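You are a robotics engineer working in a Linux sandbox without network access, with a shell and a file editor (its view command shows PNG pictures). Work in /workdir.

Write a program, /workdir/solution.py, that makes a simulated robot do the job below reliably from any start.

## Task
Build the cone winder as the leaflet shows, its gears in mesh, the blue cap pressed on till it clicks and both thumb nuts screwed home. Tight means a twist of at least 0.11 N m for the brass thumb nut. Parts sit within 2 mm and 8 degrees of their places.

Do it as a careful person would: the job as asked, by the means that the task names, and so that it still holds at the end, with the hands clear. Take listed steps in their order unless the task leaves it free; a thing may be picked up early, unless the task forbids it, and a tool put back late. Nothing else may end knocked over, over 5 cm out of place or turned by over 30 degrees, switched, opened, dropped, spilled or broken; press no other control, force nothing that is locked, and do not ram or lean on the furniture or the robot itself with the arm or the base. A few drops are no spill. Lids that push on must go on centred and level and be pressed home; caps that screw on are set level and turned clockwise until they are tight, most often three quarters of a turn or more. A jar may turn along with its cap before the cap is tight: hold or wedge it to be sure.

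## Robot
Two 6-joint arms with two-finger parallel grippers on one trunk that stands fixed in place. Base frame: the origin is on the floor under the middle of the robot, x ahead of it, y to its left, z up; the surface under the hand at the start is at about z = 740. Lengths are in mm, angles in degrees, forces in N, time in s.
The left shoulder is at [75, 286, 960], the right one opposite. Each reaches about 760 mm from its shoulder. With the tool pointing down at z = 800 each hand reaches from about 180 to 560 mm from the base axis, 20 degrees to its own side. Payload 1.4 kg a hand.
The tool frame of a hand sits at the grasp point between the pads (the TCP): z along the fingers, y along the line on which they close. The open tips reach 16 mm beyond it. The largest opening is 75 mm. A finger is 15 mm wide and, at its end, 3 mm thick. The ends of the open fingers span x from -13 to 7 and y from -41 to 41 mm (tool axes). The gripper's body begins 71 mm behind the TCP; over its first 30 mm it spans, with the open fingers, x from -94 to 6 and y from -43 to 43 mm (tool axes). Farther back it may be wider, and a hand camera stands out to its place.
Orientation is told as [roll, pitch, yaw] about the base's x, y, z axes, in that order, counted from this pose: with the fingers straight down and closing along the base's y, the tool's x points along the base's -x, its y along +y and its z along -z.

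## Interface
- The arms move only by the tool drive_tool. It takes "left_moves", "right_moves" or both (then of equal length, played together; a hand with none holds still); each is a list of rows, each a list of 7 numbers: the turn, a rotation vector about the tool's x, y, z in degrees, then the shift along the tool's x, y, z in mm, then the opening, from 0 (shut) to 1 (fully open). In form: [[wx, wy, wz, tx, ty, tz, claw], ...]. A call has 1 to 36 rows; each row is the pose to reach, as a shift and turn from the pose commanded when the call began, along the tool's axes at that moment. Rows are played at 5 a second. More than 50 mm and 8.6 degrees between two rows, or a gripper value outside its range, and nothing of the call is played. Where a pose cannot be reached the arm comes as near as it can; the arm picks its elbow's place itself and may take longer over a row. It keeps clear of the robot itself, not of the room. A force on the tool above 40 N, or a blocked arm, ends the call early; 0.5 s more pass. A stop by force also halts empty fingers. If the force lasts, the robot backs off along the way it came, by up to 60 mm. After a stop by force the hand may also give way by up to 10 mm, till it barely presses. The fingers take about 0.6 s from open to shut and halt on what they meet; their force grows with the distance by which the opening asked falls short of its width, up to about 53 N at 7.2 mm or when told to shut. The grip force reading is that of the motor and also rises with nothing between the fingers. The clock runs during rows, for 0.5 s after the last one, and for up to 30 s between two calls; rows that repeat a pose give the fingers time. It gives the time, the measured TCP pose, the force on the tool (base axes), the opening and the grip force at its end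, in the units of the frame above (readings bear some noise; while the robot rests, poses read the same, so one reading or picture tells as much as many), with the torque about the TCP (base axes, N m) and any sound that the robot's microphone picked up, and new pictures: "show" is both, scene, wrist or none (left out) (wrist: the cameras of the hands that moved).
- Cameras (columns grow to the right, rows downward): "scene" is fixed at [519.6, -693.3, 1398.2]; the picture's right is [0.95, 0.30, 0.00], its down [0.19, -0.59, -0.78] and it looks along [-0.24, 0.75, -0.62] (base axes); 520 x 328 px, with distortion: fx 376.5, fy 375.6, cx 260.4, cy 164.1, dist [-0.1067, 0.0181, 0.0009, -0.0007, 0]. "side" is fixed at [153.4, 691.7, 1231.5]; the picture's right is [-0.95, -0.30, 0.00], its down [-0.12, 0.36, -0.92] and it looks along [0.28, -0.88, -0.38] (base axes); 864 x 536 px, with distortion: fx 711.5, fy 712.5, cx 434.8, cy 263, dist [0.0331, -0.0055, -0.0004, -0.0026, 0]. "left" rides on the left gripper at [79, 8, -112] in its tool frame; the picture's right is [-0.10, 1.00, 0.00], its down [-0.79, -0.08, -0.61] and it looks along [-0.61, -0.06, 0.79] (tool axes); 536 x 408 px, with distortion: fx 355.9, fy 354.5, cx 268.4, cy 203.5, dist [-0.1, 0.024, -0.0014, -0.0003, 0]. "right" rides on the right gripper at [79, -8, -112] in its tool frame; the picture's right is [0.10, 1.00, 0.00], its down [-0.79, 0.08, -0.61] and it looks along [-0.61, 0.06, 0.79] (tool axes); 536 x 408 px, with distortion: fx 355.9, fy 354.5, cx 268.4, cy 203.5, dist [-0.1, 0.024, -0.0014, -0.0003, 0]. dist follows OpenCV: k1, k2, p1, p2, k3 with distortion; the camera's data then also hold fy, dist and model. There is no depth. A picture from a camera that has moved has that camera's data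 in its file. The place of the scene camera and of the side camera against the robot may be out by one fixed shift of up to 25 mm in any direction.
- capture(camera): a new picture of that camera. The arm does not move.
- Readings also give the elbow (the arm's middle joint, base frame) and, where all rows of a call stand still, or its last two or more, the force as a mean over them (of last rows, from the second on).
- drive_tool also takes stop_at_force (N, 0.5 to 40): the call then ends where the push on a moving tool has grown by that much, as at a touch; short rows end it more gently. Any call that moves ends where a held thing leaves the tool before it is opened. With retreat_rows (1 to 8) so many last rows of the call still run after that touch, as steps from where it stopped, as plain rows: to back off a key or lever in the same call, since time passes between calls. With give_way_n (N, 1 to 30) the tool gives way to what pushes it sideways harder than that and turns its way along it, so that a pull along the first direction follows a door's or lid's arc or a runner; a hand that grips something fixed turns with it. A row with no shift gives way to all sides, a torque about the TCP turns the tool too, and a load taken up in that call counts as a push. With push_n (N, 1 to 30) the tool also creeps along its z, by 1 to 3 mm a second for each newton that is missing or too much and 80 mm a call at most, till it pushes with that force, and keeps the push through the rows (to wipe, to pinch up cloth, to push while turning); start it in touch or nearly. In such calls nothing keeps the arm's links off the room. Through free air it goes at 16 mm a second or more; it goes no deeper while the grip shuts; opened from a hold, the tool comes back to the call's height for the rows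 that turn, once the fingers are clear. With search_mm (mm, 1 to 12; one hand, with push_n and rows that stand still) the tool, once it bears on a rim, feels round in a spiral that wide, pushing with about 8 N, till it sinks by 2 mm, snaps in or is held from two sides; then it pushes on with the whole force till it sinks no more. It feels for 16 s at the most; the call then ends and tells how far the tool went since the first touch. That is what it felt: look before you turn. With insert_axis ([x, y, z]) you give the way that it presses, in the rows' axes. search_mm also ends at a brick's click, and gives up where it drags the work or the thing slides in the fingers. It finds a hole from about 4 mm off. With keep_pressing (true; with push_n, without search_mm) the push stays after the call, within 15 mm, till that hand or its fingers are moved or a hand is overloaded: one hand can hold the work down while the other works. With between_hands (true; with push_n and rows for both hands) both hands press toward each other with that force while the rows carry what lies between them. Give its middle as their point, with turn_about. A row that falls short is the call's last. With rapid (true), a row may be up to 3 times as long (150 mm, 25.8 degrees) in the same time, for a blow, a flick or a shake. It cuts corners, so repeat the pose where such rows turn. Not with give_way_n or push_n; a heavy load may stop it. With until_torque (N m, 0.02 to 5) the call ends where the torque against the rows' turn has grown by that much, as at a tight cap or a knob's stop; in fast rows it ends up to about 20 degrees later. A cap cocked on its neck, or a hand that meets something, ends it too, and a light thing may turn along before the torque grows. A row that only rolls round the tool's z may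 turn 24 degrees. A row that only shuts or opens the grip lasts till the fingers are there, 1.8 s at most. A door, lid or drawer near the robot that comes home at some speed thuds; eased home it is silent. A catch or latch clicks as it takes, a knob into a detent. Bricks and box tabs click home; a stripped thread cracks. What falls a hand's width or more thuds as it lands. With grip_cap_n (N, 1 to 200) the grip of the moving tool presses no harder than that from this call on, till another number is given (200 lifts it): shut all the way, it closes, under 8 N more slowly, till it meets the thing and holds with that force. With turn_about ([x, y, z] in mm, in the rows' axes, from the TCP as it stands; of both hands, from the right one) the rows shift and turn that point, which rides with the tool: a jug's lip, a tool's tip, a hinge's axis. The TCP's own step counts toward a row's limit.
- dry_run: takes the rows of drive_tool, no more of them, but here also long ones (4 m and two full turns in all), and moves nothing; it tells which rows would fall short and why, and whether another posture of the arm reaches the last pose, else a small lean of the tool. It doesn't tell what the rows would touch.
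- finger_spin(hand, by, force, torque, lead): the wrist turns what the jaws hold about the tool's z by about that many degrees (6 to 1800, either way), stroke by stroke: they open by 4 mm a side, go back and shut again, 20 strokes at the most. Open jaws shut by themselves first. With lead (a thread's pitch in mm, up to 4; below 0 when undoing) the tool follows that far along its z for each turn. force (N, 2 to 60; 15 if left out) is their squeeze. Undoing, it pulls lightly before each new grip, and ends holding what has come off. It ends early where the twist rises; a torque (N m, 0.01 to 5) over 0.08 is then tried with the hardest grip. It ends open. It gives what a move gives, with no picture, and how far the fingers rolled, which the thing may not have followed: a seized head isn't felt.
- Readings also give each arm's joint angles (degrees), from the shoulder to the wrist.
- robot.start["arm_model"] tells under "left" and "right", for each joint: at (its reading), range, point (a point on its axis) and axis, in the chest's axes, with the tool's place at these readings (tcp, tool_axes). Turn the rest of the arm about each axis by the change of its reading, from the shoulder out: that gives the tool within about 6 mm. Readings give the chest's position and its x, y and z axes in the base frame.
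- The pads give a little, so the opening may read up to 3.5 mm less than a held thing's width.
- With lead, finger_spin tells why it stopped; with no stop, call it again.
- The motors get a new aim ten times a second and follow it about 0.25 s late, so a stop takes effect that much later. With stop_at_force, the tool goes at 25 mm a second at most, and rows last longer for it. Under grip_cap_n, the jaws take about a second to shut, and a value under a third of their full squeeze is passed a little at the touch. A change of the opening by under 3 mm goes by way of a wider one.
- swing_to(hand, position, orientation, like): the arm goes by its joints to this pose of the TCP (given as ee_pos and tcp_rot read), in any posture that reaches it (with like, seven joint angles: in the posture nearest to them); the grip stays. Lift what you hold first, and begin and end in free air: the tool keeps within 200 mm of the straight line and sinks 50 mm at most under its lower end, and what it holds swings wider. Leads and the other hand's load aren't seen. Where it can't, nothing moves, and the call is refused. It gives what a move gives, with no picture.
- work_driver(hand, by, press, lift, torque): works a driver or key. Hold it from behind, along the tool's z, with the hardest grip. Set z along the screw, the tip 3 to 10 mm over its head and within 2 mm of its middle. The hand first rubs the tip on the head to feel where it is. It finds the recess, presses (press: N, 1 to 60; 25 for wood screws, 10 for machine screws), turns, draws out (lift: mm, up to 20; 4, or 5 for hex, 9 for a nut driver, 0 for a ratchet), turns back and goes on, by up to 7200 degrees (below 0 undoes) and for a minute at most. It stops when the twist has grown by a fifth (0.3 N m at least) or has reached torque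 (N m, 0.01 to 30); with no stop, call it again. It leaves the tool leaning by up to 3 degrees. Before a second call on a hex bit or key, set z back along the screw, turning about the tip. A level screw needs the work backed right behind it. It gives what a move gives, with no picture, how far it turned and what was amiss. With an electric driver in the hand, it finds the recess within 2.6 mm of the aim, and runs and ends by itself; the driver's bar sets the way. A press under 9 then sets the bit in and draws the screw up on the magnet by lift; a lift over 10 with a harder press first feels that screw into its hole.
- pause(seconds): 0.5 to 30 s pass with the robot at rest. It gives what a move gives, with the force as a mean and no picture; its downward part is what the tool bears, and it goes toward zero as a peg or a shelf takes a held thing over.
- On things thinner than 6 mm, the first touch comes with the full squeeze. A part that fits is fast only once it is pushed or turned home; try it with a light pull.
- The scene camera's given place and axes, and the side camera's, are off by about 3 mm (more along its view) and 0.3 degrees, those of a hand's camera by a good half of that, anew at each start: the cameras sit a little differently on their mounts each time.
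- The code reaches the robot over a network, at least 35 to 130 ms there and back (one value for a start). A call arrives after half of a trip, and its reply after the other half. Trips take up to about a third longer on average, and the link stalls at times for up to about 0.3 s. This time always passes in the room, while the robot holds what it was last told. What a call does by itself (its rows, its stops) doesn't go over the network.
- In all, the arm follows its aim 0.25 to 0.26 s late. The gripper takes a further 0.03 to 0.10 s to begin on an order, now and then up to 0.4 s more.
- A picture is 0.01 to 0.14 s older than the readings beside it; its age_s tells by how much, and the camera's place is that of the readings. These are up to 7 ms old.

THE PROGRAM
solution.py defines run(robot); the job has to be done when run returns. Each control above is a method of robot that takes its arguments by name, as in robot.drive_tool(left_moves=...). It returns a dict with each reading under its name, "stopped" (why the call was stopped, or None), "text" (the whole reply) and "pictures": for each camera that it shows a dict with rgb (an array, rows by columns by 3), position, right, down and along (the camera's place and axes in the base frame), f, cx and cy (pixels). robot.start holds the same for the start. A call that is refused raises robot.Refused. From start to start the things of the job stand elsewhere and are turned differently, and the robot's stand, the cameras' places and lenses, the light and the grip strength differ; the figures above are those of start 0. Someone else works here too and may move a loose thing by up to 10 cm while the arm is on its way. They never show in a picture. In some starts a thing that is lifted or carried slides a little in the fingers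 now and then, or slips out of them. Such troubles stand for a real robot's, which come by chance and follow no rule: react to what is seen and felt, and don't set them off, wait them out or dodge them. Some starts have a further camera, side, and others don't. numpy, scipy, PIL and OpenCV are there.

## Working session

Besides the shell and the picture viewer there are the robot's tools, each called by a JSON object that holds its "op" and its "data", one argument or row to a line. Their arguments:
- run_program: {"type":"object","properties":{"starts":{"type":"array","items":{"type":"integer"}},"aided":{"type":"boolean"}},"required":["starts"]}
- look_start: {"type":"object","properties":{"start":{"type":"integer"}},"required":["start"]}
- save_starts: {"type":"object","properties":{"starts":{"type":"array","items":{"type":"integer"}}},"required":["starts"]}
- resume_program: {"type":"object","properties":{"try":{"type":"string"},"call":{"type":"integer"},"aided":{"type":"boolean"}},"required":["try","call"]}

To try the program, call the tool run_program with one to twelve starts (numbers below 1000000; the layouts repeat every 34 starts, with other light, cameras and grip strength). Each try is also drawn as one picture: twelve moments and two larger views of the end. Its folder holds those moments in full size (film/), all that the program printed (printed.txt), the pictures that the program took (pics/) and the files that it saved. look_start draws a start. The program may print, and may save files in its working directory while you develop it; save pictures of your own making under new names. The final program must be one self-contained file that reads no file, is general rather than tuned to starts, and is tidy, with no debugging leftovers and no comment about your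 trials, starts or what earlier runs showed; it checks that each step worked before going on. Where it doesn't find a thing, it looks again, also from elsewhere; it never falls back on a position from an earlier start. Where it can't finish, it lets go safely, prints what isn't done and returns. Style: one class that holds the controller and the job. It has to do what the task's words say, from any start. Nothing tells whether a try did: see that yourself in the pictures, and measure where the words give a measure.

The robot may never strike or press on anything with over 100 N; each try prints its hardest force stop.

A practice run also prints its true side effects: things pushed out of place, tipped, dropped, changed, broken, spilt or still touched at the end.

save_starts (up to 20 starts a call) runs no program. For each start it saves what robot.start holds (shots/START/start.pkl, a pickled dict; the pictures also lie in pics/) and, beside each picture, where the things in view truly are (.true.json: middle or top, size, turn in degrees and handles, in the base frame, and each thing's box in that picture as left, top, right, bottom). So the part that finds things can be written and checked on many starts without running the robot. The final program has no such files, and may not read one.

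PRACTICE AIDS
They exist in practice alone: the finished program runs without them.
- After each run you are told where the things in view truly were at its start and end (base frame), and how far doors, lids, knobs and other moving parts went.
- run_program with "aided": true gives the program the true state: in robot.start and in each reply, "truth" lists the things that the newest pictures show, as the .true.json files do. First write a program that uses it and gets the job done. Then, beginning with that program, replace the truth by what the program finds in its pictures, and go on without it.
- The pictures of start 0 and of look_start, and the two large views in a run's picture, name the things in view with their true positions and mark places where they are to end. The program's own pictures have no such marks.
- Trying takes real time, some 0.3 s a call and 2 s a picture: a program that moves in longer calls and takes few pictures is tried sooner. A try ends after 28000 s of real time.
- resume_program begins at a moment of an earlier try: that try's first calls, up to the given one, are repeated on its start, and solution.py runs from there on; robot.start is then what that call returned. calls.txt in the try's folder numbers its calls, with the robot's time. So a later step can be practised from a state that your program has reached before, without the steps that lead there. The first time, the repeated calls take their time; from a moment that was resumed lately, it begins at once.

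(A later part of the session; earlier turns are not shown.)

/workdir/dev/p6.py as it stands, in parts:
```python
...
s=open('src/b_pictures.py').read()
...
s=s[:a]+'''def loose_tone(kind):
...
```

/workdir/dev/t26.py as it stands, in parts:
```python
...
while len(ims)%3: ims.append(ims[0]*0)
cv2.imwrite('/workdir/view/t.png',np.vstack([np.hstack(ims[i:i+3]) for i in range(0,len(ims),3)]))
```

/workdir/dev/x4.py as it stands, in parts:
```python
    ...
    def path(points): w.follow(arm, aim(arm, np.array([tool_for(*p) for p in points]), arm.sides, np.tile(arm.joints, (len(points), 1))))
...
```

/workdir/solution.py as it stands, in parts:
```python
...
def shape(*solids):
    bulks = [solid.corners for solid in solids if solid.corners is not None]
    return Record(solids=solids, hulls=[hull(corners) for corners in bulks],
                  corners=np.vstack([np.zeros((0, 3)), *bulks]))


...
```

{"op": "run_program", "data": {
  "starts": [134,135,136,137,138,139,140,141,142,143,144,157]
}}

```text
start 134: the program ran to its end; ended at 937 s after 516 calls; force stops 0; side effects: none; picture: runs/045_start134/film.png
truly, at the start (base frame, mm): large gear wheel middle [498.0, 146.0, 763.0], turned -111.0 degrees; brass gear wheel middle [513.0, -234.0, 749.0], turned -72.0 degrees; small gear wheel middle [388.0, -184.0, 762.0], turned -78.0 degrees; crank handle middle [402.0, 150.0, 766.0], turned -85.0 degrees; cone plate middle [293.0, -7.0, 746.0], turned -120.0 degrees; winding cone middle [416.0, -273.0, 770.0], turned -101.0 degrees; yarn guide middle [290.0, -259.0, 787.0], turned -83.0 degrees; brass thumb nut middle [256.0, -78.0, 747.0], turned -52.0 degrees; brass thumb nut middle [361.0, 74.0, 747.0], turned -85.0 degrees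; blue cap middle [345.0, 225.0, 747.0], turned -116.0 degrees; black peg middle [380.0, 265.0, 761.0], turned -90.0 degrees; black peg middle [420.0, 265.0, 761.0], turned -90.0 degrees; black peg middle [380.0, 305.0, 761.0], turned -90.0 degrees; black peg middle [460.0, 265.0, 761.0], turned -90.0 degrees; black peg middle [420.0, 305.0, 761.0], turned -90.0 degrees; black peg middle [380.0, 345.0, 761.0], turned -90.0 degrees
truly, at the end (base frame, mm): large gear wheel middle [465.0, 26.0, 779.0], turned -90.0 degrees; brass gear wheel middle [465.0, -35.0, 765.0], turned -13.0 degrees; small gear wheel middle [465.0, -73.0, 778.0], turned -81.0 degrees; crank handle middle [465.0, 51.0, 816.0], turned -90.0 degrees; cone plate middle [465.0, -72.0, 796.0], turned -171.0 degrees; winding cone middle [465.0, -72.0, 832.0], turned -113.0 degrees; yarn guide middle [423.0, -113.0, 801.0], turned -90.0 degrees; brass thumb nut middle [465.0, -72.0, 870.0], turned -121.0 degrees; brass thumb nut middle [465.0, 26.0, 810.0], turned -83.0 degrees; blue cap middle [465.0, -35.0, 782.0], turned 16.0 degrees; black peg middle [380.0, 345.0, 761.0], turned -90.0 degrees; black peg middle [380.0, 305.0, 761.0], turned -90.0 degrees; black peg middle [420.0, 345.0, 761.0], turned -90.0 degrees; black peg middle [420.0, 305.0, 761.0], turned -90.0 degrees; black peg middle [460.0, 345.0, 761.0], turned -90.0 degrees; black peg middle [420.0, 265.0, 761.0], turned -90.0 degrees

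start 135: the program ran to its end; ended at 998 s after 575 calls; force stops 0; side effects: none; picture: runs/045_start135/film.png
truly, at the start (base frame, mm): large gear wheel middle [526.0, 158.0, 763.0], turned -92.0 degrees; brass gear wheel middle [523.0, -201.0, 749.0], turned -102.0 degrees; small gear wheel middle [402.0, -184.0, 762.0], turned -70.0 degrees; crank handle middle [384.0, 150.0, 766.0], turned -81.0 degrees; cone plate middle [298.0, -104.0, 746.0], turned -87.0 degrees; winding cone middle [339.0, -236.0, 770.0], turned -76.0 degrees; yarn guide middle [351.0, -293.0, 787.0], turned -87.0 degrees; brass thumb nut middle [332.0, 34.0, 747.0], turned -79.0 degrees; brass thumb nut middle [362.0, -27.0, 747.0], turned -126.0 degrees; blue cap middle [298.0, 136.0, 747.0], turned -52.0 degrees; black peg middle [380.0, 305.0, 761.0], turned -90.0 degrees; black peg middle [380.0, 265.0, 761.0], turned -90.0 degrees; black peg middle [380.0, 345.0, 761.0], turned -90.0 degrees; black peg middle [420.0, 305.0, 761.0], turned -90.0 degrees; black peg middle [420.0, 265.0, 761.0], turned -90.0 degrees; black peg middle [420.0, 345.0, 761.0], turned -90.0 degrees
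truly, at the end (base frame, mm): large gear wheel middle [465.0, 26.0, 779.0], turned -90.0 degrees; brass gear wheel middle [465.0, -35.0, 765.0], turned -29.0 degrees; small gear wheel middle [465.0, -73.0, 778.0], turned -65.0 degrees; crank handle middle [465.0, 50.0, 816.0], turned -91.0 degrees; cone plate middle [465.0, -72.0, 796.0], turned -65.0 degrees; winding cone middle [464.0, -72.0, 832.0], turned -142.0 degrees; yarn guide middle [423.0, -113.0, 801.0], turned -92.0 degrees; brass thumb nut middle [465.0, -72.0, 870.0], turned -78.0 degrees; brass thumb nut middle [465.0, 26.0, 810.0], turned -126.0 degrees; blue cap middle [465.0, -35.0, 782.0], turned 14.0 degrees; black peg middle [380.0, 345.0, 761.0], turned -90.0 degrees; black peg middle [380.0, 305.0, 761.0], turned -90.0 degrees; black peg middle [420.0, 345.0, 761.0], turned -90.0 degrees; black peg middle [420.0, 305.0, 761.0], turned -90.0 degrees; black peg middle [380.0, 265.0, 761.0], turned -90.0 degrees; black peg middle [460.0, 345.0, 761.0], turned -90.0 degrees

start 136: the program ran to its end; ended at 887 s after 509 calls; force stops 0; side effects: none; picture: runs/045_start136/film.png
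truly, at the start (base frame, mm): large gear wheel middle [471.0, 161.0, 763.0], turned -103.0 degrees; brass gear wheel middle [479.0, -189.0, 749.0], turned -75.0 degrees; small gear wheel middle [411.0, -185.0, 762.0], turned -79.0 degrees; crank handle middle [365.0, 159.0, 766.0], turned -115.0 degrees; cone plate middle [288.0, -140.0, 746.0], turned -59.0 degrees; winding cone middle [353.0, -243.0, 770.0], turned -81.0 degrees; yarn guide middle [451.0, -284.0, 787.0], turned -124.0 degrees; brass thumb nut middle [374.0, 85.0, 747.0], turned -90.0 degrees; brass thumb nut middle [275.0, 32.0, 747.0], turned -57.0 degrees; blue cap middle [246.0, 96.0, 747.0], turned -71.0 degrees; black peg middle [380.0, 265.0, 761.0], turned -90.0 degrees; black peg middle [420.0, 265.0, 761.0], turned -90.0 degrees; black peg middle [380.0, 305.0, 761.0], turned -90.0 degrees; black peg middle [460.0, 265.0, 761.0], turned -90.0 degrees; black peg middle [420.0, 305.0, 761.0], turned -90.0 degrees; black peg middle [380.0, 345.0, 761.0], turned -90.0 degrees
truly, at the end (base frame, mm): large gear wheel middle [465.0, 26.0, 779.0], turned -90.0 degrees; brass gear wheel middle [465.0, -35.0, 765.0], turned -14.0 degrees; small gear wheel middle [465.0, -73.0, 778.0], turned -80.0 degrees; crank handle middle [465.0, 51.0, 816.0], turned -91.0 degrees; cone plate middle [465.0, -72.0, 796.0], turned 10.0 degrees; winding cone middle [465.0, -72.0, 832.0], turned -81.0 degrees; yarn guide middle [423.0, -113.0, 801.0], turned 88.0 degrees; brass thumb nut middle [465.0, 26.0, 810.0], turned -90.0 degrees; brass thumb nut middle [465.0, -72.0, 870.0], turned -127.0 degrees; blue cap middle [465.0, -35.0, 782.0], turned -96.0 degrees; black peg middle [380.0, 345.0, 761.0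], turned -90.0 degrees; black peg middle [380.0, 305.0, 761.0], turned -90.0 degrees; black peg middle [420.0, 345.0, 761.0], turned -90.0 degrees; black peg middle [420.0, 305.0, 761.0], turned -90.0 degrees; black peg middle [380.0, 265.0, 761.0], turned -90.0 degrees; black peg middle [460.0, 345.0, 761.0], turned -90.0 degrees

start 137: the program ran to its end; ended at 876 s after 472 calls; force stops 0; side effects: none; picture: runs/045_start137/film.png
truly, at the start (base frame, mm): large gear wheel middle [493.0, 158.0, 763.0], turned -67.0 degrees; brass gear wheel middle [529.0, -244.0, 749.0], turned -68.0 degrees; small gear wheel middle [444.0, -238.0, 762.0], turned -74.0 degrees; crank handle middle [354.0, 154.0, 766.0], turned -108.0 degrees; cone plate middle [294.0, -85.0, 746.0], turned -97.0 degrees; winding cone middle [316.0, -211.0, 770.0], turned -116.0 degrees; yarn guide middle [320.0, -278.0, 787.0], turned -65.0 degrees; brass thumb nut middle [341.0, 50.0, 747.0], turned -121.0 degrees; brass thumb nut middle [277.0, 6.0, 747.0], turned -108.0 degrees; blue cap middle [245.0, 79.0, 747.0], turned -82.0 degrees; black peg middle [380.0, 265.0, 761.0], turned -90.0 degrees; black peg middle [420.0, 265.0, 761.0], turned -90.0 degrees; black peg middle [380.0, 305.0, 761.0], turned -90.0 degrees; black peg middle [460.0, 265.0, 761.0], turned -90.0 degrees; black peg middle [420.0, 305.0, 761.0], turned -90.0 degrees; black peg middle [500.0, 265.0, 761.0], turned -90.0 degrees
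truly, at the end (base frame, mm): large gear wheel middle [465.0, 26.0, 779.0], turned -90.0 degrees; brass gear wheel middle [465.0, -35.0, 765.0], turned 9.0 degrees; small gear wheel middle [465.0, -72.0, 778.0], turned -59.0 degrees; crank handle middle [465.0, 51.0, 816.0], turned -91.0 degrees; cone plate middle [465.0, -72.0, 796.0], turned -149.0 degrees; winding cone middle [464.0, -73.0, 832.0], turned -110.0 degrees; yarn guide middle [423.0, -113.0, 801.0], turned -91.0 degrees; brass thumb nut middle [465.0, 26.0, 810.0], turned -120.0 degrees; brass thumb nut middle [465.0, -72.0, 870.0], turned -168.0 degrees; blue cap middle [465.0, -35.0, 782.0], turned -100.0 degrees; black peg middle [380.0, 345.0, 761.0], turned -90.0 degrees; black peg middle [380.0, 305.0, 761.0], turned -90.0 degrees; black peg middle [420.0, 345.0, 761.0], turned -90.0 degrees; black peg middle [380.0, 265.0, 761.0], turned -90.0 degrees; black peg middle [420.0, 305.0, 761.0], turned -90.0 degrees; black peg middle [460.0, 345.0, 761.0], turned -90.0 degrees

start 138: the program ran to its end; ended at 996 s after 605 calls; force stops 0; side effects: none; picture: runs/045_start138/film.png
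truly, at the start (base frame, mm): large gear wheel middle [607.0, 62.0, 763.0], turned -77.0 degrees; brass gear wheel middle [621.0, -326.0, 749.0], turned -95.0 degrees; small gear wheel middle [485.0, -285.0, 762.0], turned -65.0 degrees; crank handle middle [493.0, 86.0, 766.0], turned -95.0 degrees; cone plate middle [440.0, -183.0, 746.0], turned -101.0 degrees; winding cone middle [478.0, -356.0, 770.0], turned -66.0 degrees; yarn guide middle [369.0, -233.0, 787.0], turned -95.0 degrees; brass thumb nut middle [403.0, -26.0, 747.0], turned -115.0 degrees; brass thumb nut middle [390.0, -121.0, 747.0], turned -97.0 degrees; blue cap middle [346.0, 25.0, 747.0], turned -122.0 degrees; black peg middle [480.0, 245.0, 761.0], turned -90.0 degrees; black peg middle [480.0, 205.0, 761.0], turned -90.0 degrees; black peg middle [480.0, 165.0, 761.0], turned -90.0 degrees; black peg middle [520.0, 245.0, 761.0], turned -90.0 degrees; black peg middle [520.0, 205.0, 761.0], turned -90.0 degrees; black peg middle [520.0, 165.0, 761.0], turned -90.0 degrees
truly, at the end (base frame, mm): large gear wheel middle [565.0, -74.0, 779.0], turned -94.0 degrees; brass gear wheel middle [565.0, -135.0, 765.0], turned -101.0 degrees; small gear wheel middle [565.0, -173.0, 778.0], turned -48.0 degrees; crank handle middle [566.0, -49.0, 816.0], turned -94.0 degrees; cone plate middle [565.0, -173.0, 796.0], turned -48.0 degrees; winding cone middle [565.0, -172.0, 832.0], turned -66.0 degrees; yarn guide middle [523.0, -213.0, 801.0], turned 90.0 degrees; brass thumb nut middle [565.0, -173.0, 870.0], turned -114.0 degrees; brass thumb nut middle [565.0, -74.0, 810.0], turned -91.0 degrees; blue cap middle [565.0, -135.0, 782.0], turned -111.0 degrees; black peg middle [480.0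, 245.0, 761.0], turned -90.0 degrees; black peg middle [480.0, 205.0, 761.0], turned -90.0 degrees; black peg middle [520.0, 245.0, 761.0], turned -90.0 degrees; black peg middle [520.0, 205.0, 761.0], turned -90.0 degrees; black peg middle [480.0, 165.0, 761.0], turned -90.0 degrees; black peg middle [560.0, 245.0, 761.0], turned -90.0 degrees

start 139: the program ran to its end; ended at 883 s after 503 calls; force stops 0; side effects: none; picture: runs/045_start139/film.png
truly, at the start (base frame, mm): large gear wheel middle [482.0, 175.0, 763.0], turned -100.0 degrees; brass gear wheel middle [571.0, -220.0, 749.0], turned -107.0 degrees; small gear wheel middle [452.0, -248.0, 762.0], turned -74.0 degrees; crank handle middle [345.0, 113.0, 766.0], turned -82.0 degrees; cone plate middle [369.0, -153.0, 746.0], turned -56.0 degrees; winding cone middle [285.0, -231.0, 770.0], turned -69.0 degrees; yarn guide middle [339.0, -263.0, 787.0], turned -90.0 degrees; brass thumb nut middle [366.0, 36.0, 747.0], turned -117.0 degrees; brass thumb nut middle [266.0, -14.0, 747.0], turned -88.0 degrees; blue cap middle [240.0, 98.0, 747.0], turned -73.0 degrees; black peg middle [380.0, 305.0, 761.0], turned -90.0 degrees; black peg middle [380.0, 265.0, 761.0], turned -90.0 degrees; black peg middle [380.0, 345.0, 761.0], turned -90.0 degrees; black peg middle [420.0, 305.0, 761.0], turned -90.0 degrees; black peg middle [420.0, 265.0, 761.0], turned -90.0 degrees; black peg middle [420.0, 345.0, 761.0], turned -90.0 degrees
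truly, at the end (base frame, mm): large gear wheel middle [465.0, 26.0, 779.0], turned -91.0 degrees; brass gear wheel middle [465.0, -35.0, 765.0], turned -26.0 degrees; small gear wheel middle [465.0, -72.0, 778.0], turned -66.0 degrees; crank handle middle [466.0, 51.0, 816.0], turned -92.0 degrees; cone plate middle [464.0, -72.0, 796.0], turned -66.0 degrees; winding cone middle [465.0, -73.0, 832.0], turned -21.0 degrees; yarn guide middle [423.0, -113.0, 801.0], turned 90.0 degrees; brass thumb nut middle [465.0, 26.0, 810.0], turned -112.0 degrees; brass thumb nut middle [465.0, -72.0, 870.0], turned -158.0 degrees; blue cap middle [465.0, -35.0, 782.0], turned -97.0 degrees; black peg middle [380.0, 345.0, 761.0], turned -90.0 degrees; black peg middle [380.0, 305.0, 761.0], turned -90.0 degrees; black peg middle [420.0, 345.0, 761.0], turned -90.0 degrees; black peg middle [420.0, 305.0, 761.0], turned -90.0 degrees; black peg middle [380.0, 265.0, 761.0], turned -90.0 degrees; black peg middle [460.0, 345.0, 761.0], turned -90.0 degrees

start 140: the program ran to its end; ended at 1013 s after 657 calls; force stops 0; side effects: none; picture: runs/045_start140/film.png
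truly, at the start (base frame, mm): large gear wheel middle [549.0, 148.0, 763.0], turned -72.0 degrees; brass gear wheel middle [606.0, -190.0, 749.0], turned -89.0 degrees; small gear wheel middle [493.0, -206.0, 762.0], turned -103.0 degrees; crank handle middle [469.0, 32.0, 766.0], turned -101.0 degrees; cone plate middle [444.0, -108.0, 746.0], turned -111.0 degrees; winding cone middle [374.0, -221.0, 770.0], turned -83.0 degrees; yarn guide middle [570.0, -277.0, 787.0], turned -58.0 degrees; brass thumb nut middle [358.0, 19.0, 747.0], turned -112.0 degrees; brass thumb nut middle [420.0, 98.0, 747.0], turned -92.0 degrees; blue cap middle [400.0, 151.0, 747.0], turned -66.0 degrees; black peg middle [480.0, 345.0, 761.0], turned -90.0 degrees; black peg middle [480.0, 305.0, 761.0], turned -90.0 degrees; black peg middle [520.0, 345.0, 761.0], turned -90.0 degrees; black peg middle [480.0, 265.0, 761.0], turned -90.0 degrees; black peg middle [520.0, 305.0, 761.0], turned -90.0 degrees; black peg middle [560.0, 345.0, 761.0], turned -90.0 degrees
truly, at the end (base frame, mm): large gear wheel middle [565.0, 26.0, 779.0], turned -89.0 degrees; brass gear wheel middle [565.0, -35.0, 765.0], turned -75.0 degrees; small gear wheel middle [565.0, -73.0, 778.0], turned -107.0 degrees; crank handle middle [564.0, 51.0, 816.0], turned -89.0 degrees; cone plate middle [565.0, -73.0, 796.0], turned -110.0 degrees; winding cone middle [565.0, -73.0, 832.0], turned -85.0 degrees; yarn guide middle [523.0, -114.0, 801.0], turned 90.0 degrees; brass thumb nut middle [565.0, 26.0, 810.0], turned -133.0 degrees; brass thumb nut middle [565.0, -73.0, 870.0], turned -96.0 degrees; blue cap middle [565.0, -35.0, 782.0], turned -90.0 degrees; black peg middle [480.0, 345.0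, 761.0], turned -90.0 degrees; black peg middle [480.0, 305.0, 761.0], turned -90.0 degrees; black peg middle [480.0, 265.0, 761.0], turned -90.0 degrees; black peg middle [520.0, 345.0, 761.0], turned -90.0 degrees; black peg middle [520.0, 305.0, 761.0], turned -90.0 degrees; black peg middle [520.0, 265.0, 761.0], turned -90.0 degrees

start 141: the program ran to its end; ended at 899 s after 490 calls; force stops 0; side effects: none; picture: runs/045_start141/film.png
truly, at the start (base frame, mm): large gear wheel middle [503.0, 167.0, 763.0], turned -107.0 degrees; brass gear wheel middle [506.0, -242.0, 749.0], turned -66.0 degrees; small gear wheel middle [501.0, -172.0, 762.0], turned -96.0 degrees; crank handle middle [371.0, 159.0, 766.0], turned -106.0 degrees; cone plate middle [328.0, -100.0, 746.0], turned -85.0 degrees; winding cone middle [428.0, -238.0, 770.0], turned -85.0 degrees; yarn guide middle [264.0, -193.0, 787.0], turned -107.0 degrees; brass thumb nut middle [259.0, -47.0, 747.0], turned -103.0 degrees; brass thumb nut middle [346.0, 67.0, 747.0], turned -102.0 degrees; blue cap middle [308.0, 146.0, 747.0], turned -66.0 degrees; black peg middle [380.0, 345.0, 761.0], turned -90.0 degrees; black peg middle [380.0, 305.0, 761.0], turned -90.0 degrees; black peg middle [420.0, 345.0, 761.0], turned -90.0 degrees; black peg middle [420.0, 305.0, 761.0], turned -90.0 degrees; black peg middle [380.0, 265.0, 761.0], turned -90.0 degrees; black peg middle [460.0, 345.0, 761.0], turned -90.0 degrees
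truly, at the end (base frame, mm): large gear wheel middle [465.0, 26.0, 779.0], turned -91.0 degrees; brass gear wheel middle [465.0, -35.0, 765.0], turned 14.0 degrees; small gear wheel middle [465.0, -72.0, 778.0], turned -100.0 degrees; crank handle middle [465.0, 51.0, 816.0], turned -91.0 degrees; cone plate middle [465.0, -72.0, 796.0], turned -10.0 degrees; winding cone middle [465.0, -73.0, 832.0], turned -84.0 degrees; yarn guide middle [423.0, -113.0, 801.0], turned 89.0 degrees; brass thumb nut middle [465.0, -72.0, 870.0], turned -169.0 degrees; brass thumb nut middle [465.0, 26.0, 810.0], turned -103.0 degrees; blue cap middle [465.0, -35.0, 782.0], turned -12.0 degrees; black peg middle [380.0, 345.0, 761.0], turned -90.0 degrees; black peg middle [380.0, 305.0, 761.0], turned -90.0 degrees; black peg middle [420.0, 345.0, 761.0], turned -90.0 degrees; black peg middle [380.0, 265.0, 761.0], turned -90.0 degrees; black peg middle [420.0, 305.0, 761.0], turned -90.0 degrees; black peg middle [460.0, 345.0, 761.0], turned -90.0 degrees

start 142: the program ran to its end; ended at 907 s after 481 calls; force stops 0; side effects: none; picture: runs/045_start142/film.png
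truly, at the start (base frame, mm): large gear wheel middle [494.0, 167.0, 763.0], turned -88.0 degrees; brass gear wheel middle [504.0, -219.0, 749.0], turned -91.0 degrees; small gear wheel middle [389.0, -179.0, 762.0], turned -81.0 degrees; crank handle middle [424.0, 184.0, 766.0], turned -90.0 degrees; cone plate middle [321.0, -121.0, 746.0], turned -94.0 degrees; winding cone middle [262.0, -201.0, 770.0], turned -81.0 degrees; yarn guide middle [424.0, -277.0, 787.0], turned -63.0 degrees; brass thumb nut middle [360.0, 65.0, 747.0], turned -90.0 degrees; brass thumb nut middle [303.0, -47.0, 747.0], turned -99.0 degrees; blue cap middle [369.0, 157.0, 747.0], turned -127.0 degrees; black peg middle [380.0, 345.0, 761.0], turned -90.0 degrees; black peg middle [380.0, 305.0, 761.0], turned -90.0 degrees; black peg middle [420.0, 345.0, 761.0], turned -90.0 degrees; black peg middle [420.0, 305.0, 761.0], turned -90.0 degrees; black peg middle [380.0, 265.0, 761.0], turned -90.0 degrees; black peg middle [460.0, 345.0, 761.0], turned -90.0 degrees
truly, at the end (base frame, mm): large gear wheel middle [465.0, 26.0, 779.0], turned -89.0 degrees; brass gear wheel middle [465.0, -35.0, 765.0], turned -34.0 degrees; small gear wheel middle [465.0, -73.0, 778.0], turned -81.0 degrees; crank handle middle [465.0, 51.0, 816.0], turned -90.0 degrees; cone plate middle [465.0, -73.0, 796.0], turned -81.0 degrees; winding cone middle [465.0, -72.0, 832.0], turned 148.0 degrees; yarn guide middle [423.0, -113.0, 801.0], turned -89.0 degrees; brass thumb nut middle [465.0, 26.0, 810.0], turned -90.0 degrees; brass thumb nut middle [465.0, -72.0, 870.0], turned -72.0 degrees; blue cap middle [465.0, -35.0, 782.0], turned -139.0 degrees; black peg middle [380.0, 345.0,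 761.0], turned -90.0 degrees; black peg middle [380.0, 305.0, 761.0], turned -90.0 degrees; black peg middle [420.0, 345.0, 761.0], turned -90.0 degrees; black peg middle [380.0, 265.0, 761.0], turned -90.0 degrees; black peg middle [420.0, 305.0, 761.0], turned -90.0 degrees; black peg middle [460.0, 345.0, 761.0], turned -90.0 degrees

start 143: the program ran to its end; ended at 876 s after 483 calls; force stops 0; side effects: none; picture: runs/045_start143/film.png
truly, at the start (base frame, mm): large gear wheel middle [495.0, 153.0, 763.0], turned -77.0 degrees; brass gear wheel middle [469.0, -256.0, 749.0], turned -97.0 degrees; small gear wheel middle [462.0, -185.0, 762.0], turned -90.0 degrees; crank handle middle [372.0, 151.0, 766.0], turned -61.0 degrees; cone plate middle [353.0, -79.0, 746.0], turned -102.0 degrees; winding cone middle [395.0, -193.0, 770.0], turned -96.0 degrees; yarn guide middle [352.0, -298.0, 787.0], turned -74.0 degrees; brass thumb nut middle [253.0, -76.0, 747.0], turned -83.0 degrees; brass thumb nut middle [326.0, 72.0, 747.0], turned -68.0 degrees; blue cap middle [275.0, 144.0, 747.0], turned -116.0 degrees; black peg middle [380.0, 265.0, 761.0], turned -90.0 degrees; black peg middle [420.0, 265.0, 761.0], turned -90.0 degrees; black peg middle [380.0, 305.0, 761.0], turned -90.0 degrees; black peg middle [460.0, 265.0, 761.0], turned -90.0 degrees; black peg middle [420.0, 305.0, 761.0], turned -90.0 degrees; black peg middle [380.0, 345.0, 761.0], turned -90.0 degrees
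truly, at the end (base frame, mm): large gear wheel middle [465.0, 26.0, 779.0], turned -87.0 degrees; brass gear wheel middle [465.0, -35.0, 765.0], turned -39.0 degrees; small gear wheel middle [465.0, -73.0, 778.0], turned -102.0 degrees; crank handle middle [464.0, 51.0, 816.0], turned -88.0 degrees; cone plate middle [465.0, -73.0, 796.0], turned -102.0 degrees; winding cone middle [465.0, -73.0, 832.0], turned -97.0 degrees; yarn guide middle [423.0, -113.0, 801.0], turned -92.0 degrees; brass thumb nut middle [465.0, -72.0, 870.0], turned -160.0 degrees; brass thumb nut middle [465.0, 26.0, 810.0], turned -67.0 degrees; blue cap middle [465.0, -35.0, 782.0], turned -128.0 degrees; black peg middle [380.0, 345.0, 761.0], turned -90.0 degrees; black peg middle [380.0, 305.0, 761.0], turned -90.0 degrees; black peg middle [420.0, 345.0, 761.0], turned -90.0 degrees; black peg middle [420.0, 305.0, 761.0], turned -90.0 degrees; black peg middle [380.0, 265.0, 761.0], turned -90.0 degrees; black peg middle [460.0, 345.0, 761.0], turned -90.0 degrees

start 144: the program ran to its end; ended at 876 s after 472 calls; force stops 0; side effects: none; picture: runs/045_start144/film.png
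truly, at the start (base frame, mm): large gear wheel middle [462.0, 161.0, 763.0], turned -80.0 degrees; brass gear wheel middle [511.0, -196.0, 749.0], turned -119.0 degrees; small gear wheel middle [391.0, -182.0, 762.0], turned -85.0 degrees; crank handle middle [349.0, 192.0, 766.0], turned -100.0 degrees; cone plate middle [317.0, -42.0, 746.0], turned -74.0 degrees; winding cone middle [324.0, -201.0, 770.0], turned -98.0 degrees; yarn guide middle [432.0, -241.0, 787.0], turned -113.0 degrees; brass thumb nut middle [256.0, 57.0, 747.0], turned -60.0 degrees; brass thumb nut middle [328.0, 80.0, 747.0], turned -83.0 degrees; blue cap middle [253.0, 142.0, 747.0], turned -100.0 degrees; black peg middle [380.0, 265.0, 761.0], turned -90.0 degrees; black peg middle [420.0, 265.0, 761.0], turned -90.0 degrees; black peg middle [380.0, 305.0, 761.0], turned -90.0 degrees; black peg middle [460.0, 265.0, 761.0], turned -90.0 degrees; black peg middle [420.0, 305.0, 761.0], turned -90.0 degrees; black peg middle [380.0, 345.0, 761.0], turned -90.0 degrees
truly, at the end (base frame, mm): large gear wheel middle [465.0, 26.0, 779.0], turned -90.0 degrees; brass gear wheel middle [465.0, -35.0, 765.0], turned -53.0 degrees; small gear wheel middle [465.0, -73.0, 778.0], turned -86.0 degrees; crank handle middle [465.0, 51.0, 816.0], turned -91.0 degrees; cone plate middle [465.0, -73.0, 796.0], turned -86.0 degrees; winding cone middle [465.0, -73.0, 832.0], turned -99.0 degrees; yarn guide middle [423.0, -113.0, 801.0], turned -90.0 degrees; brass thumb nut middle [465.0, -72.0, 870.0], turned -138.0 degrees; brass thumb nut middle [465.0, 26.0, 810.0], turned -82.0 degrees; blue cap middle [465.0, -35.0, 782.0], turned -124.0 degrees; black peg middle [380.0, 345.0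, 761.0], turned -90.0 degrees; black peg middle [380.0, 305.0, 761.0], turned -90.0 degrees; black peg middle [420.0, 305.0, 761.0], turned -90.0 degrees; black peg middle [380.0, 265.0, 761.0], turned -90.0 degrees; black peg middle [420.0, 265.0, 761.0], turned -90.0 degrees; black peg middle [460.0, 305.0, 761.0], turned -90.0 degrees

start 157: the program ran to its end; ended at 891 s after 491 calls; force stops 0; side effects: none; picture: runs/045_start157/film.png
truly, at the start (base frame, mm): large gear wheel middle [460.0, 147.0, 763.0], turned -69.0 degrees; brass gear wheel middle [517.0, -247.0, 749.0], turned -104.0 degrees; small gear wheel middle [380.0, -205.0, 762.0], turned -76.0 degrees; crank handle middle [368.0, 100.0, 766.0], turned -105.0 degrees; cone plate middle [349.0, -125.0, 746.0], turned -83.0 degrees; winding cone middle [276.0, -207.0, 770.0], turned -55.0 degrees; yarn guide middle [398.0, -299.0, 787.0], turned -76.0 degrees; brass thumb nut middle [283.0, 71.0, 747.0], turned -70.0 degrees; brass thumb nut middle [330.0, 8.0, 747.0], turned -70.0 degrees; blue cap middle [303.0, 159.0, 747.0], turned -60.0 degrees; black peg middle [380.0, 265.0, 761.0], turned -90.0 degrees; black peg middle [420.0, 265.0, 761.0], turned -90.0 degrees; black peg middle [380.0, 305.0, 761.0], turned -90.0 degrees; black peg middle [460.0, 265.0, 761.0], turned -90.0 degrees; black peg middle [420.0, 305.0, 761.0], turned -90.0 degrees; black peg middle [380.0, 345.0, 761.0], turned -90.0 degrees
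truly, at the end (base frame, mm): large gear wheel middle [465.0, 26.0, 779.0], turned -93.0 degrees; brass gear wheel middle [465.0, -35.0, 765.0], turned -26.0 degrees; small gear wheel middle [465.0, -73.0, 778.0], turned -67.0 degrees; crank handle middle [466.0, 51.0, 816.0], turned -92.0 degrees; cone plate middle [465.0, -73.0, 796.0], turned -67.0 degrees; winding cone middle [465.0, -72.0, 832.0], turned 171.0 degrees; yarn guide middle [423.0, -113.0, 801.0], turned -90.0 degrees; brass thumb nut middle [465.0, -72.0, 870.0], turned -130.0 degrees; brass thumb nut middle [465.0, 26.0, 810.0], turned -69.0 degrees; blue cap middle [465.0, -35.0, 782.0], turned 5.0 degrees; black peg middle [380.0, 345.0, 761.0], turned -90.0 degrees; black peg middle [380.0, 305.0, 761.0], turned -90.0 degrees; black peg middle [420.0, 345.0, 761.0], turned -90.0 degrees; black peg middle [380.0, 265.0, 761.0], turned -90.0 degrees; black peg middle [420.0, 305.0, 761.0], turned -90.0 degrees; black peg middle [460.0, 345.0, 761.0], turned -90.0 degrees
```

```bash
cd /workdir; cmp solution.py dev/final_v3.py && echo same; cat runs/045_*/printed.txt | head; for d in runs/045_*; do echo $d $(grep -c capture $d/calls.txt) $(grep -vc "capture\|drive_tool" $d/calls.txt); done; cat > dev/strip.py <<'EOF'
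import cv2,numpy as np,glob,sys,os
def strip(run,skip=True,n=14,z=0.42):
    P=sorted(p for p in glob.glob('/workdir/runs/%s/pics/*.png'%run) if not os.path.basename(p).startswith('000')); ims=[];last=None
    for p in P:
        im=cv2.imread(p)[::-1,::-1][100:408,120:420]; im=np.clip(255*(im/255.)**.7,0,255).astype(np.uint8); im=cv2.resize(im,None,fx=z,fy=z,interpolation=cv2.INTER_AREA)
        g=cv2.GaussianBlur(im,(0,0),3).astype(float)
        if skip and last is not None and np.abs(g-last).mean()<5: continue
        last=g; cv2.putText(im,os.path.basename(p)[:5],(2,12),0,.4,(0,0,255),1); ims.append(im)
    while len(ims)%n: ims.append(ims[0]*0)
    return np.vstack([np.hstack(ims[i:i+n]) for i in range(0,len(ims),n)])
S=[strip(r) for r in sys.argv[1:]]
cv2.imwrite('/workdir/view/t.png',np.vstack(sum([[s,np.full((8,s.shape[1],3),255,np.uint8)] for s in S],[])))
EOF
python dev/strip.py 045_start138 045_start140; python - <<'EOF'
import cv2,glob,numpy as np
ims=[]
for d in sorted(glob.glob('/workdir/runs/045_*')):
    im=cv2.resize(cv2.imread(d+'/film.png')[600:,:640],None,fx=.68,fy=.68,interpolation=cv2.INTER_AREA); cv2.putText(im,d[-3:],(3,20),0,.7,(0,0,255),2); ims.append(im)
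cv2.imwrite('/workdir/view/u.png',np.vstack([np.hstack(ims[i:i+4]) for i in (0,4,8)]))
EOF
```

```text
same
runs/045_start134 110 0
runs/045_start135 110 0
runs/045_start136 100 0
runs/045_start137 103 0
runs/045_start138 111 0
runs/045_start139 100 0
runs/045_start140 115 0
runs/045_start141 100 0
runs/045_start142 99 0
runs/045_start143 100 0
runs/045_start144 101 0
runs/045_start157 103 0
```

View /workdir/view/t.png

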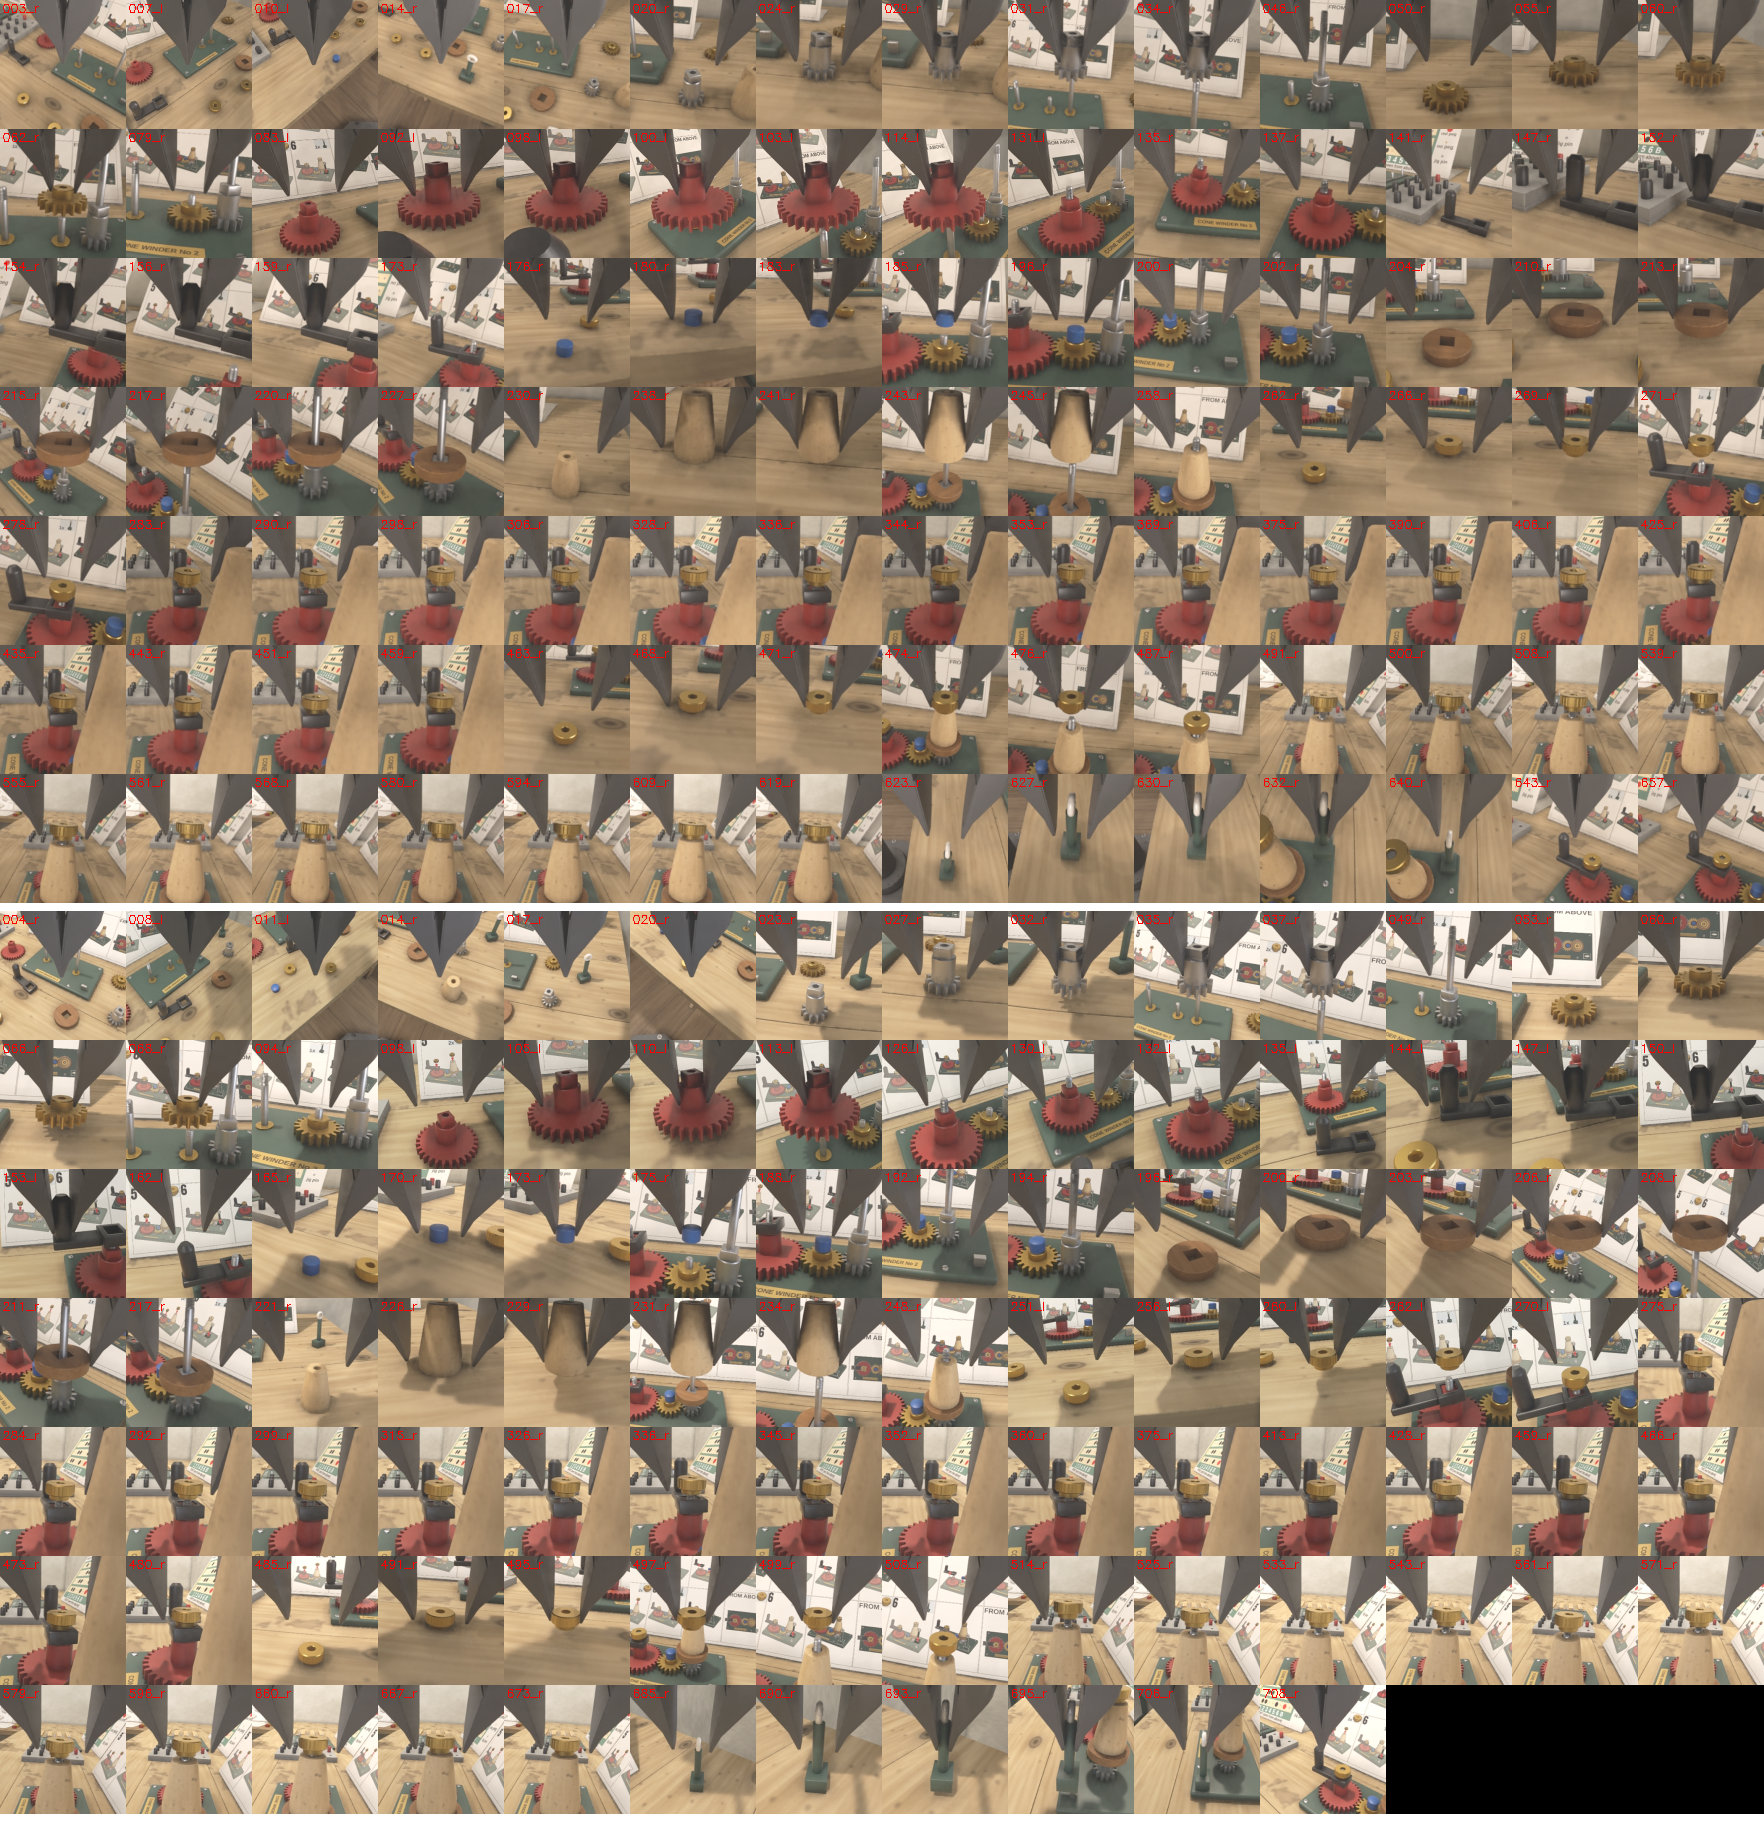

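View /workdir/view/u.png

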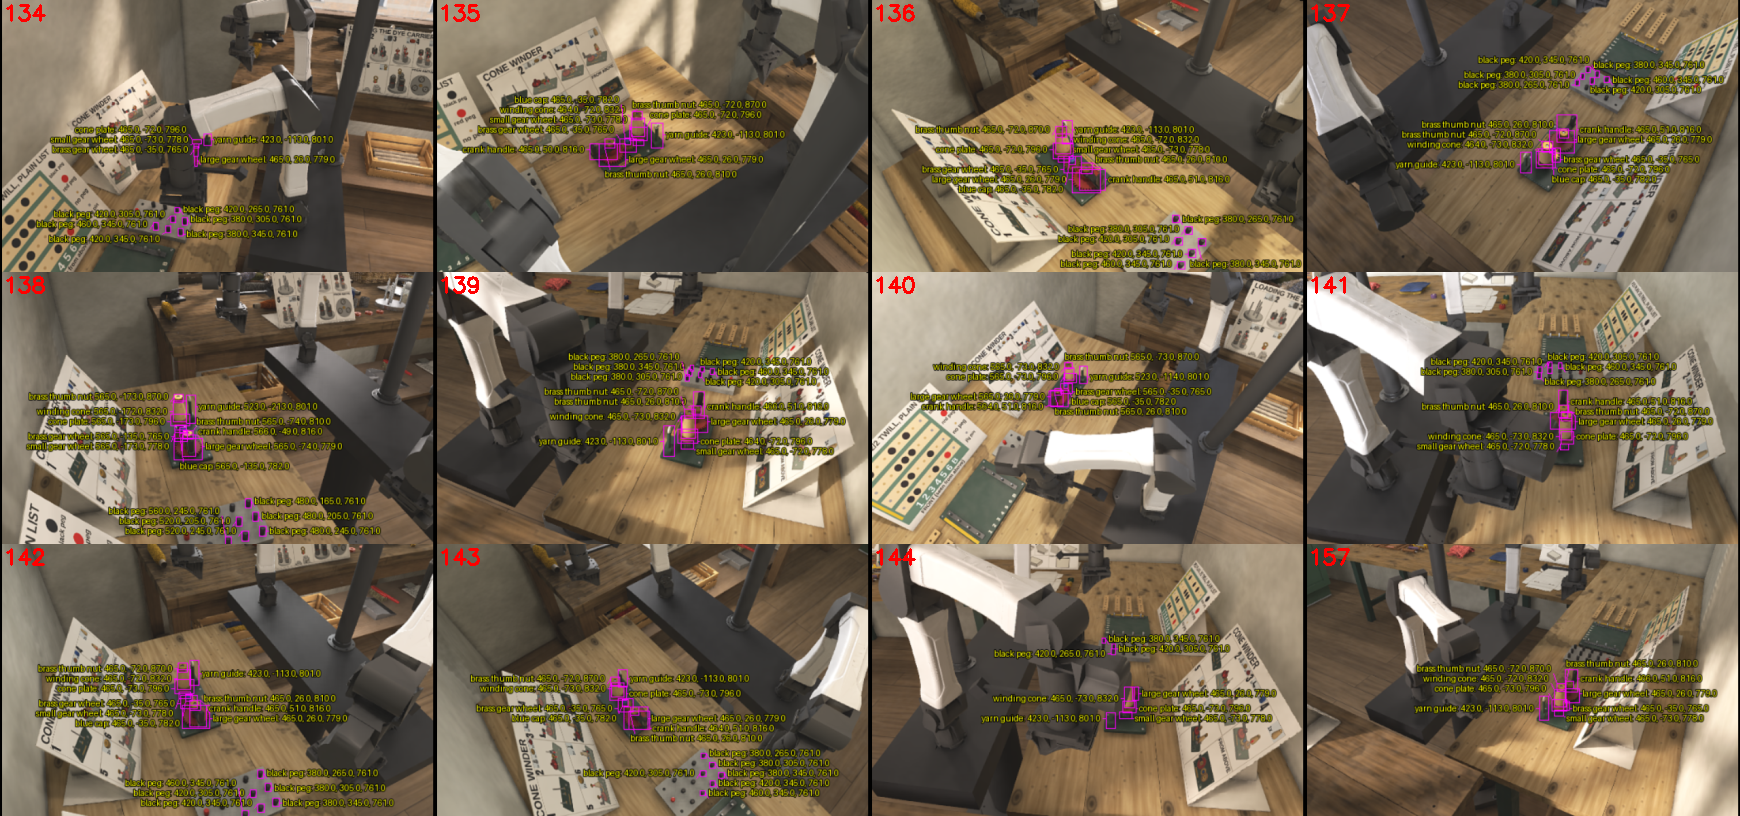

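```bash
cd /workdir; python dev/strip.py 045_start134 045_start135; cmp solution.py dev/final_v3.py && echo same
```

```text
same
```

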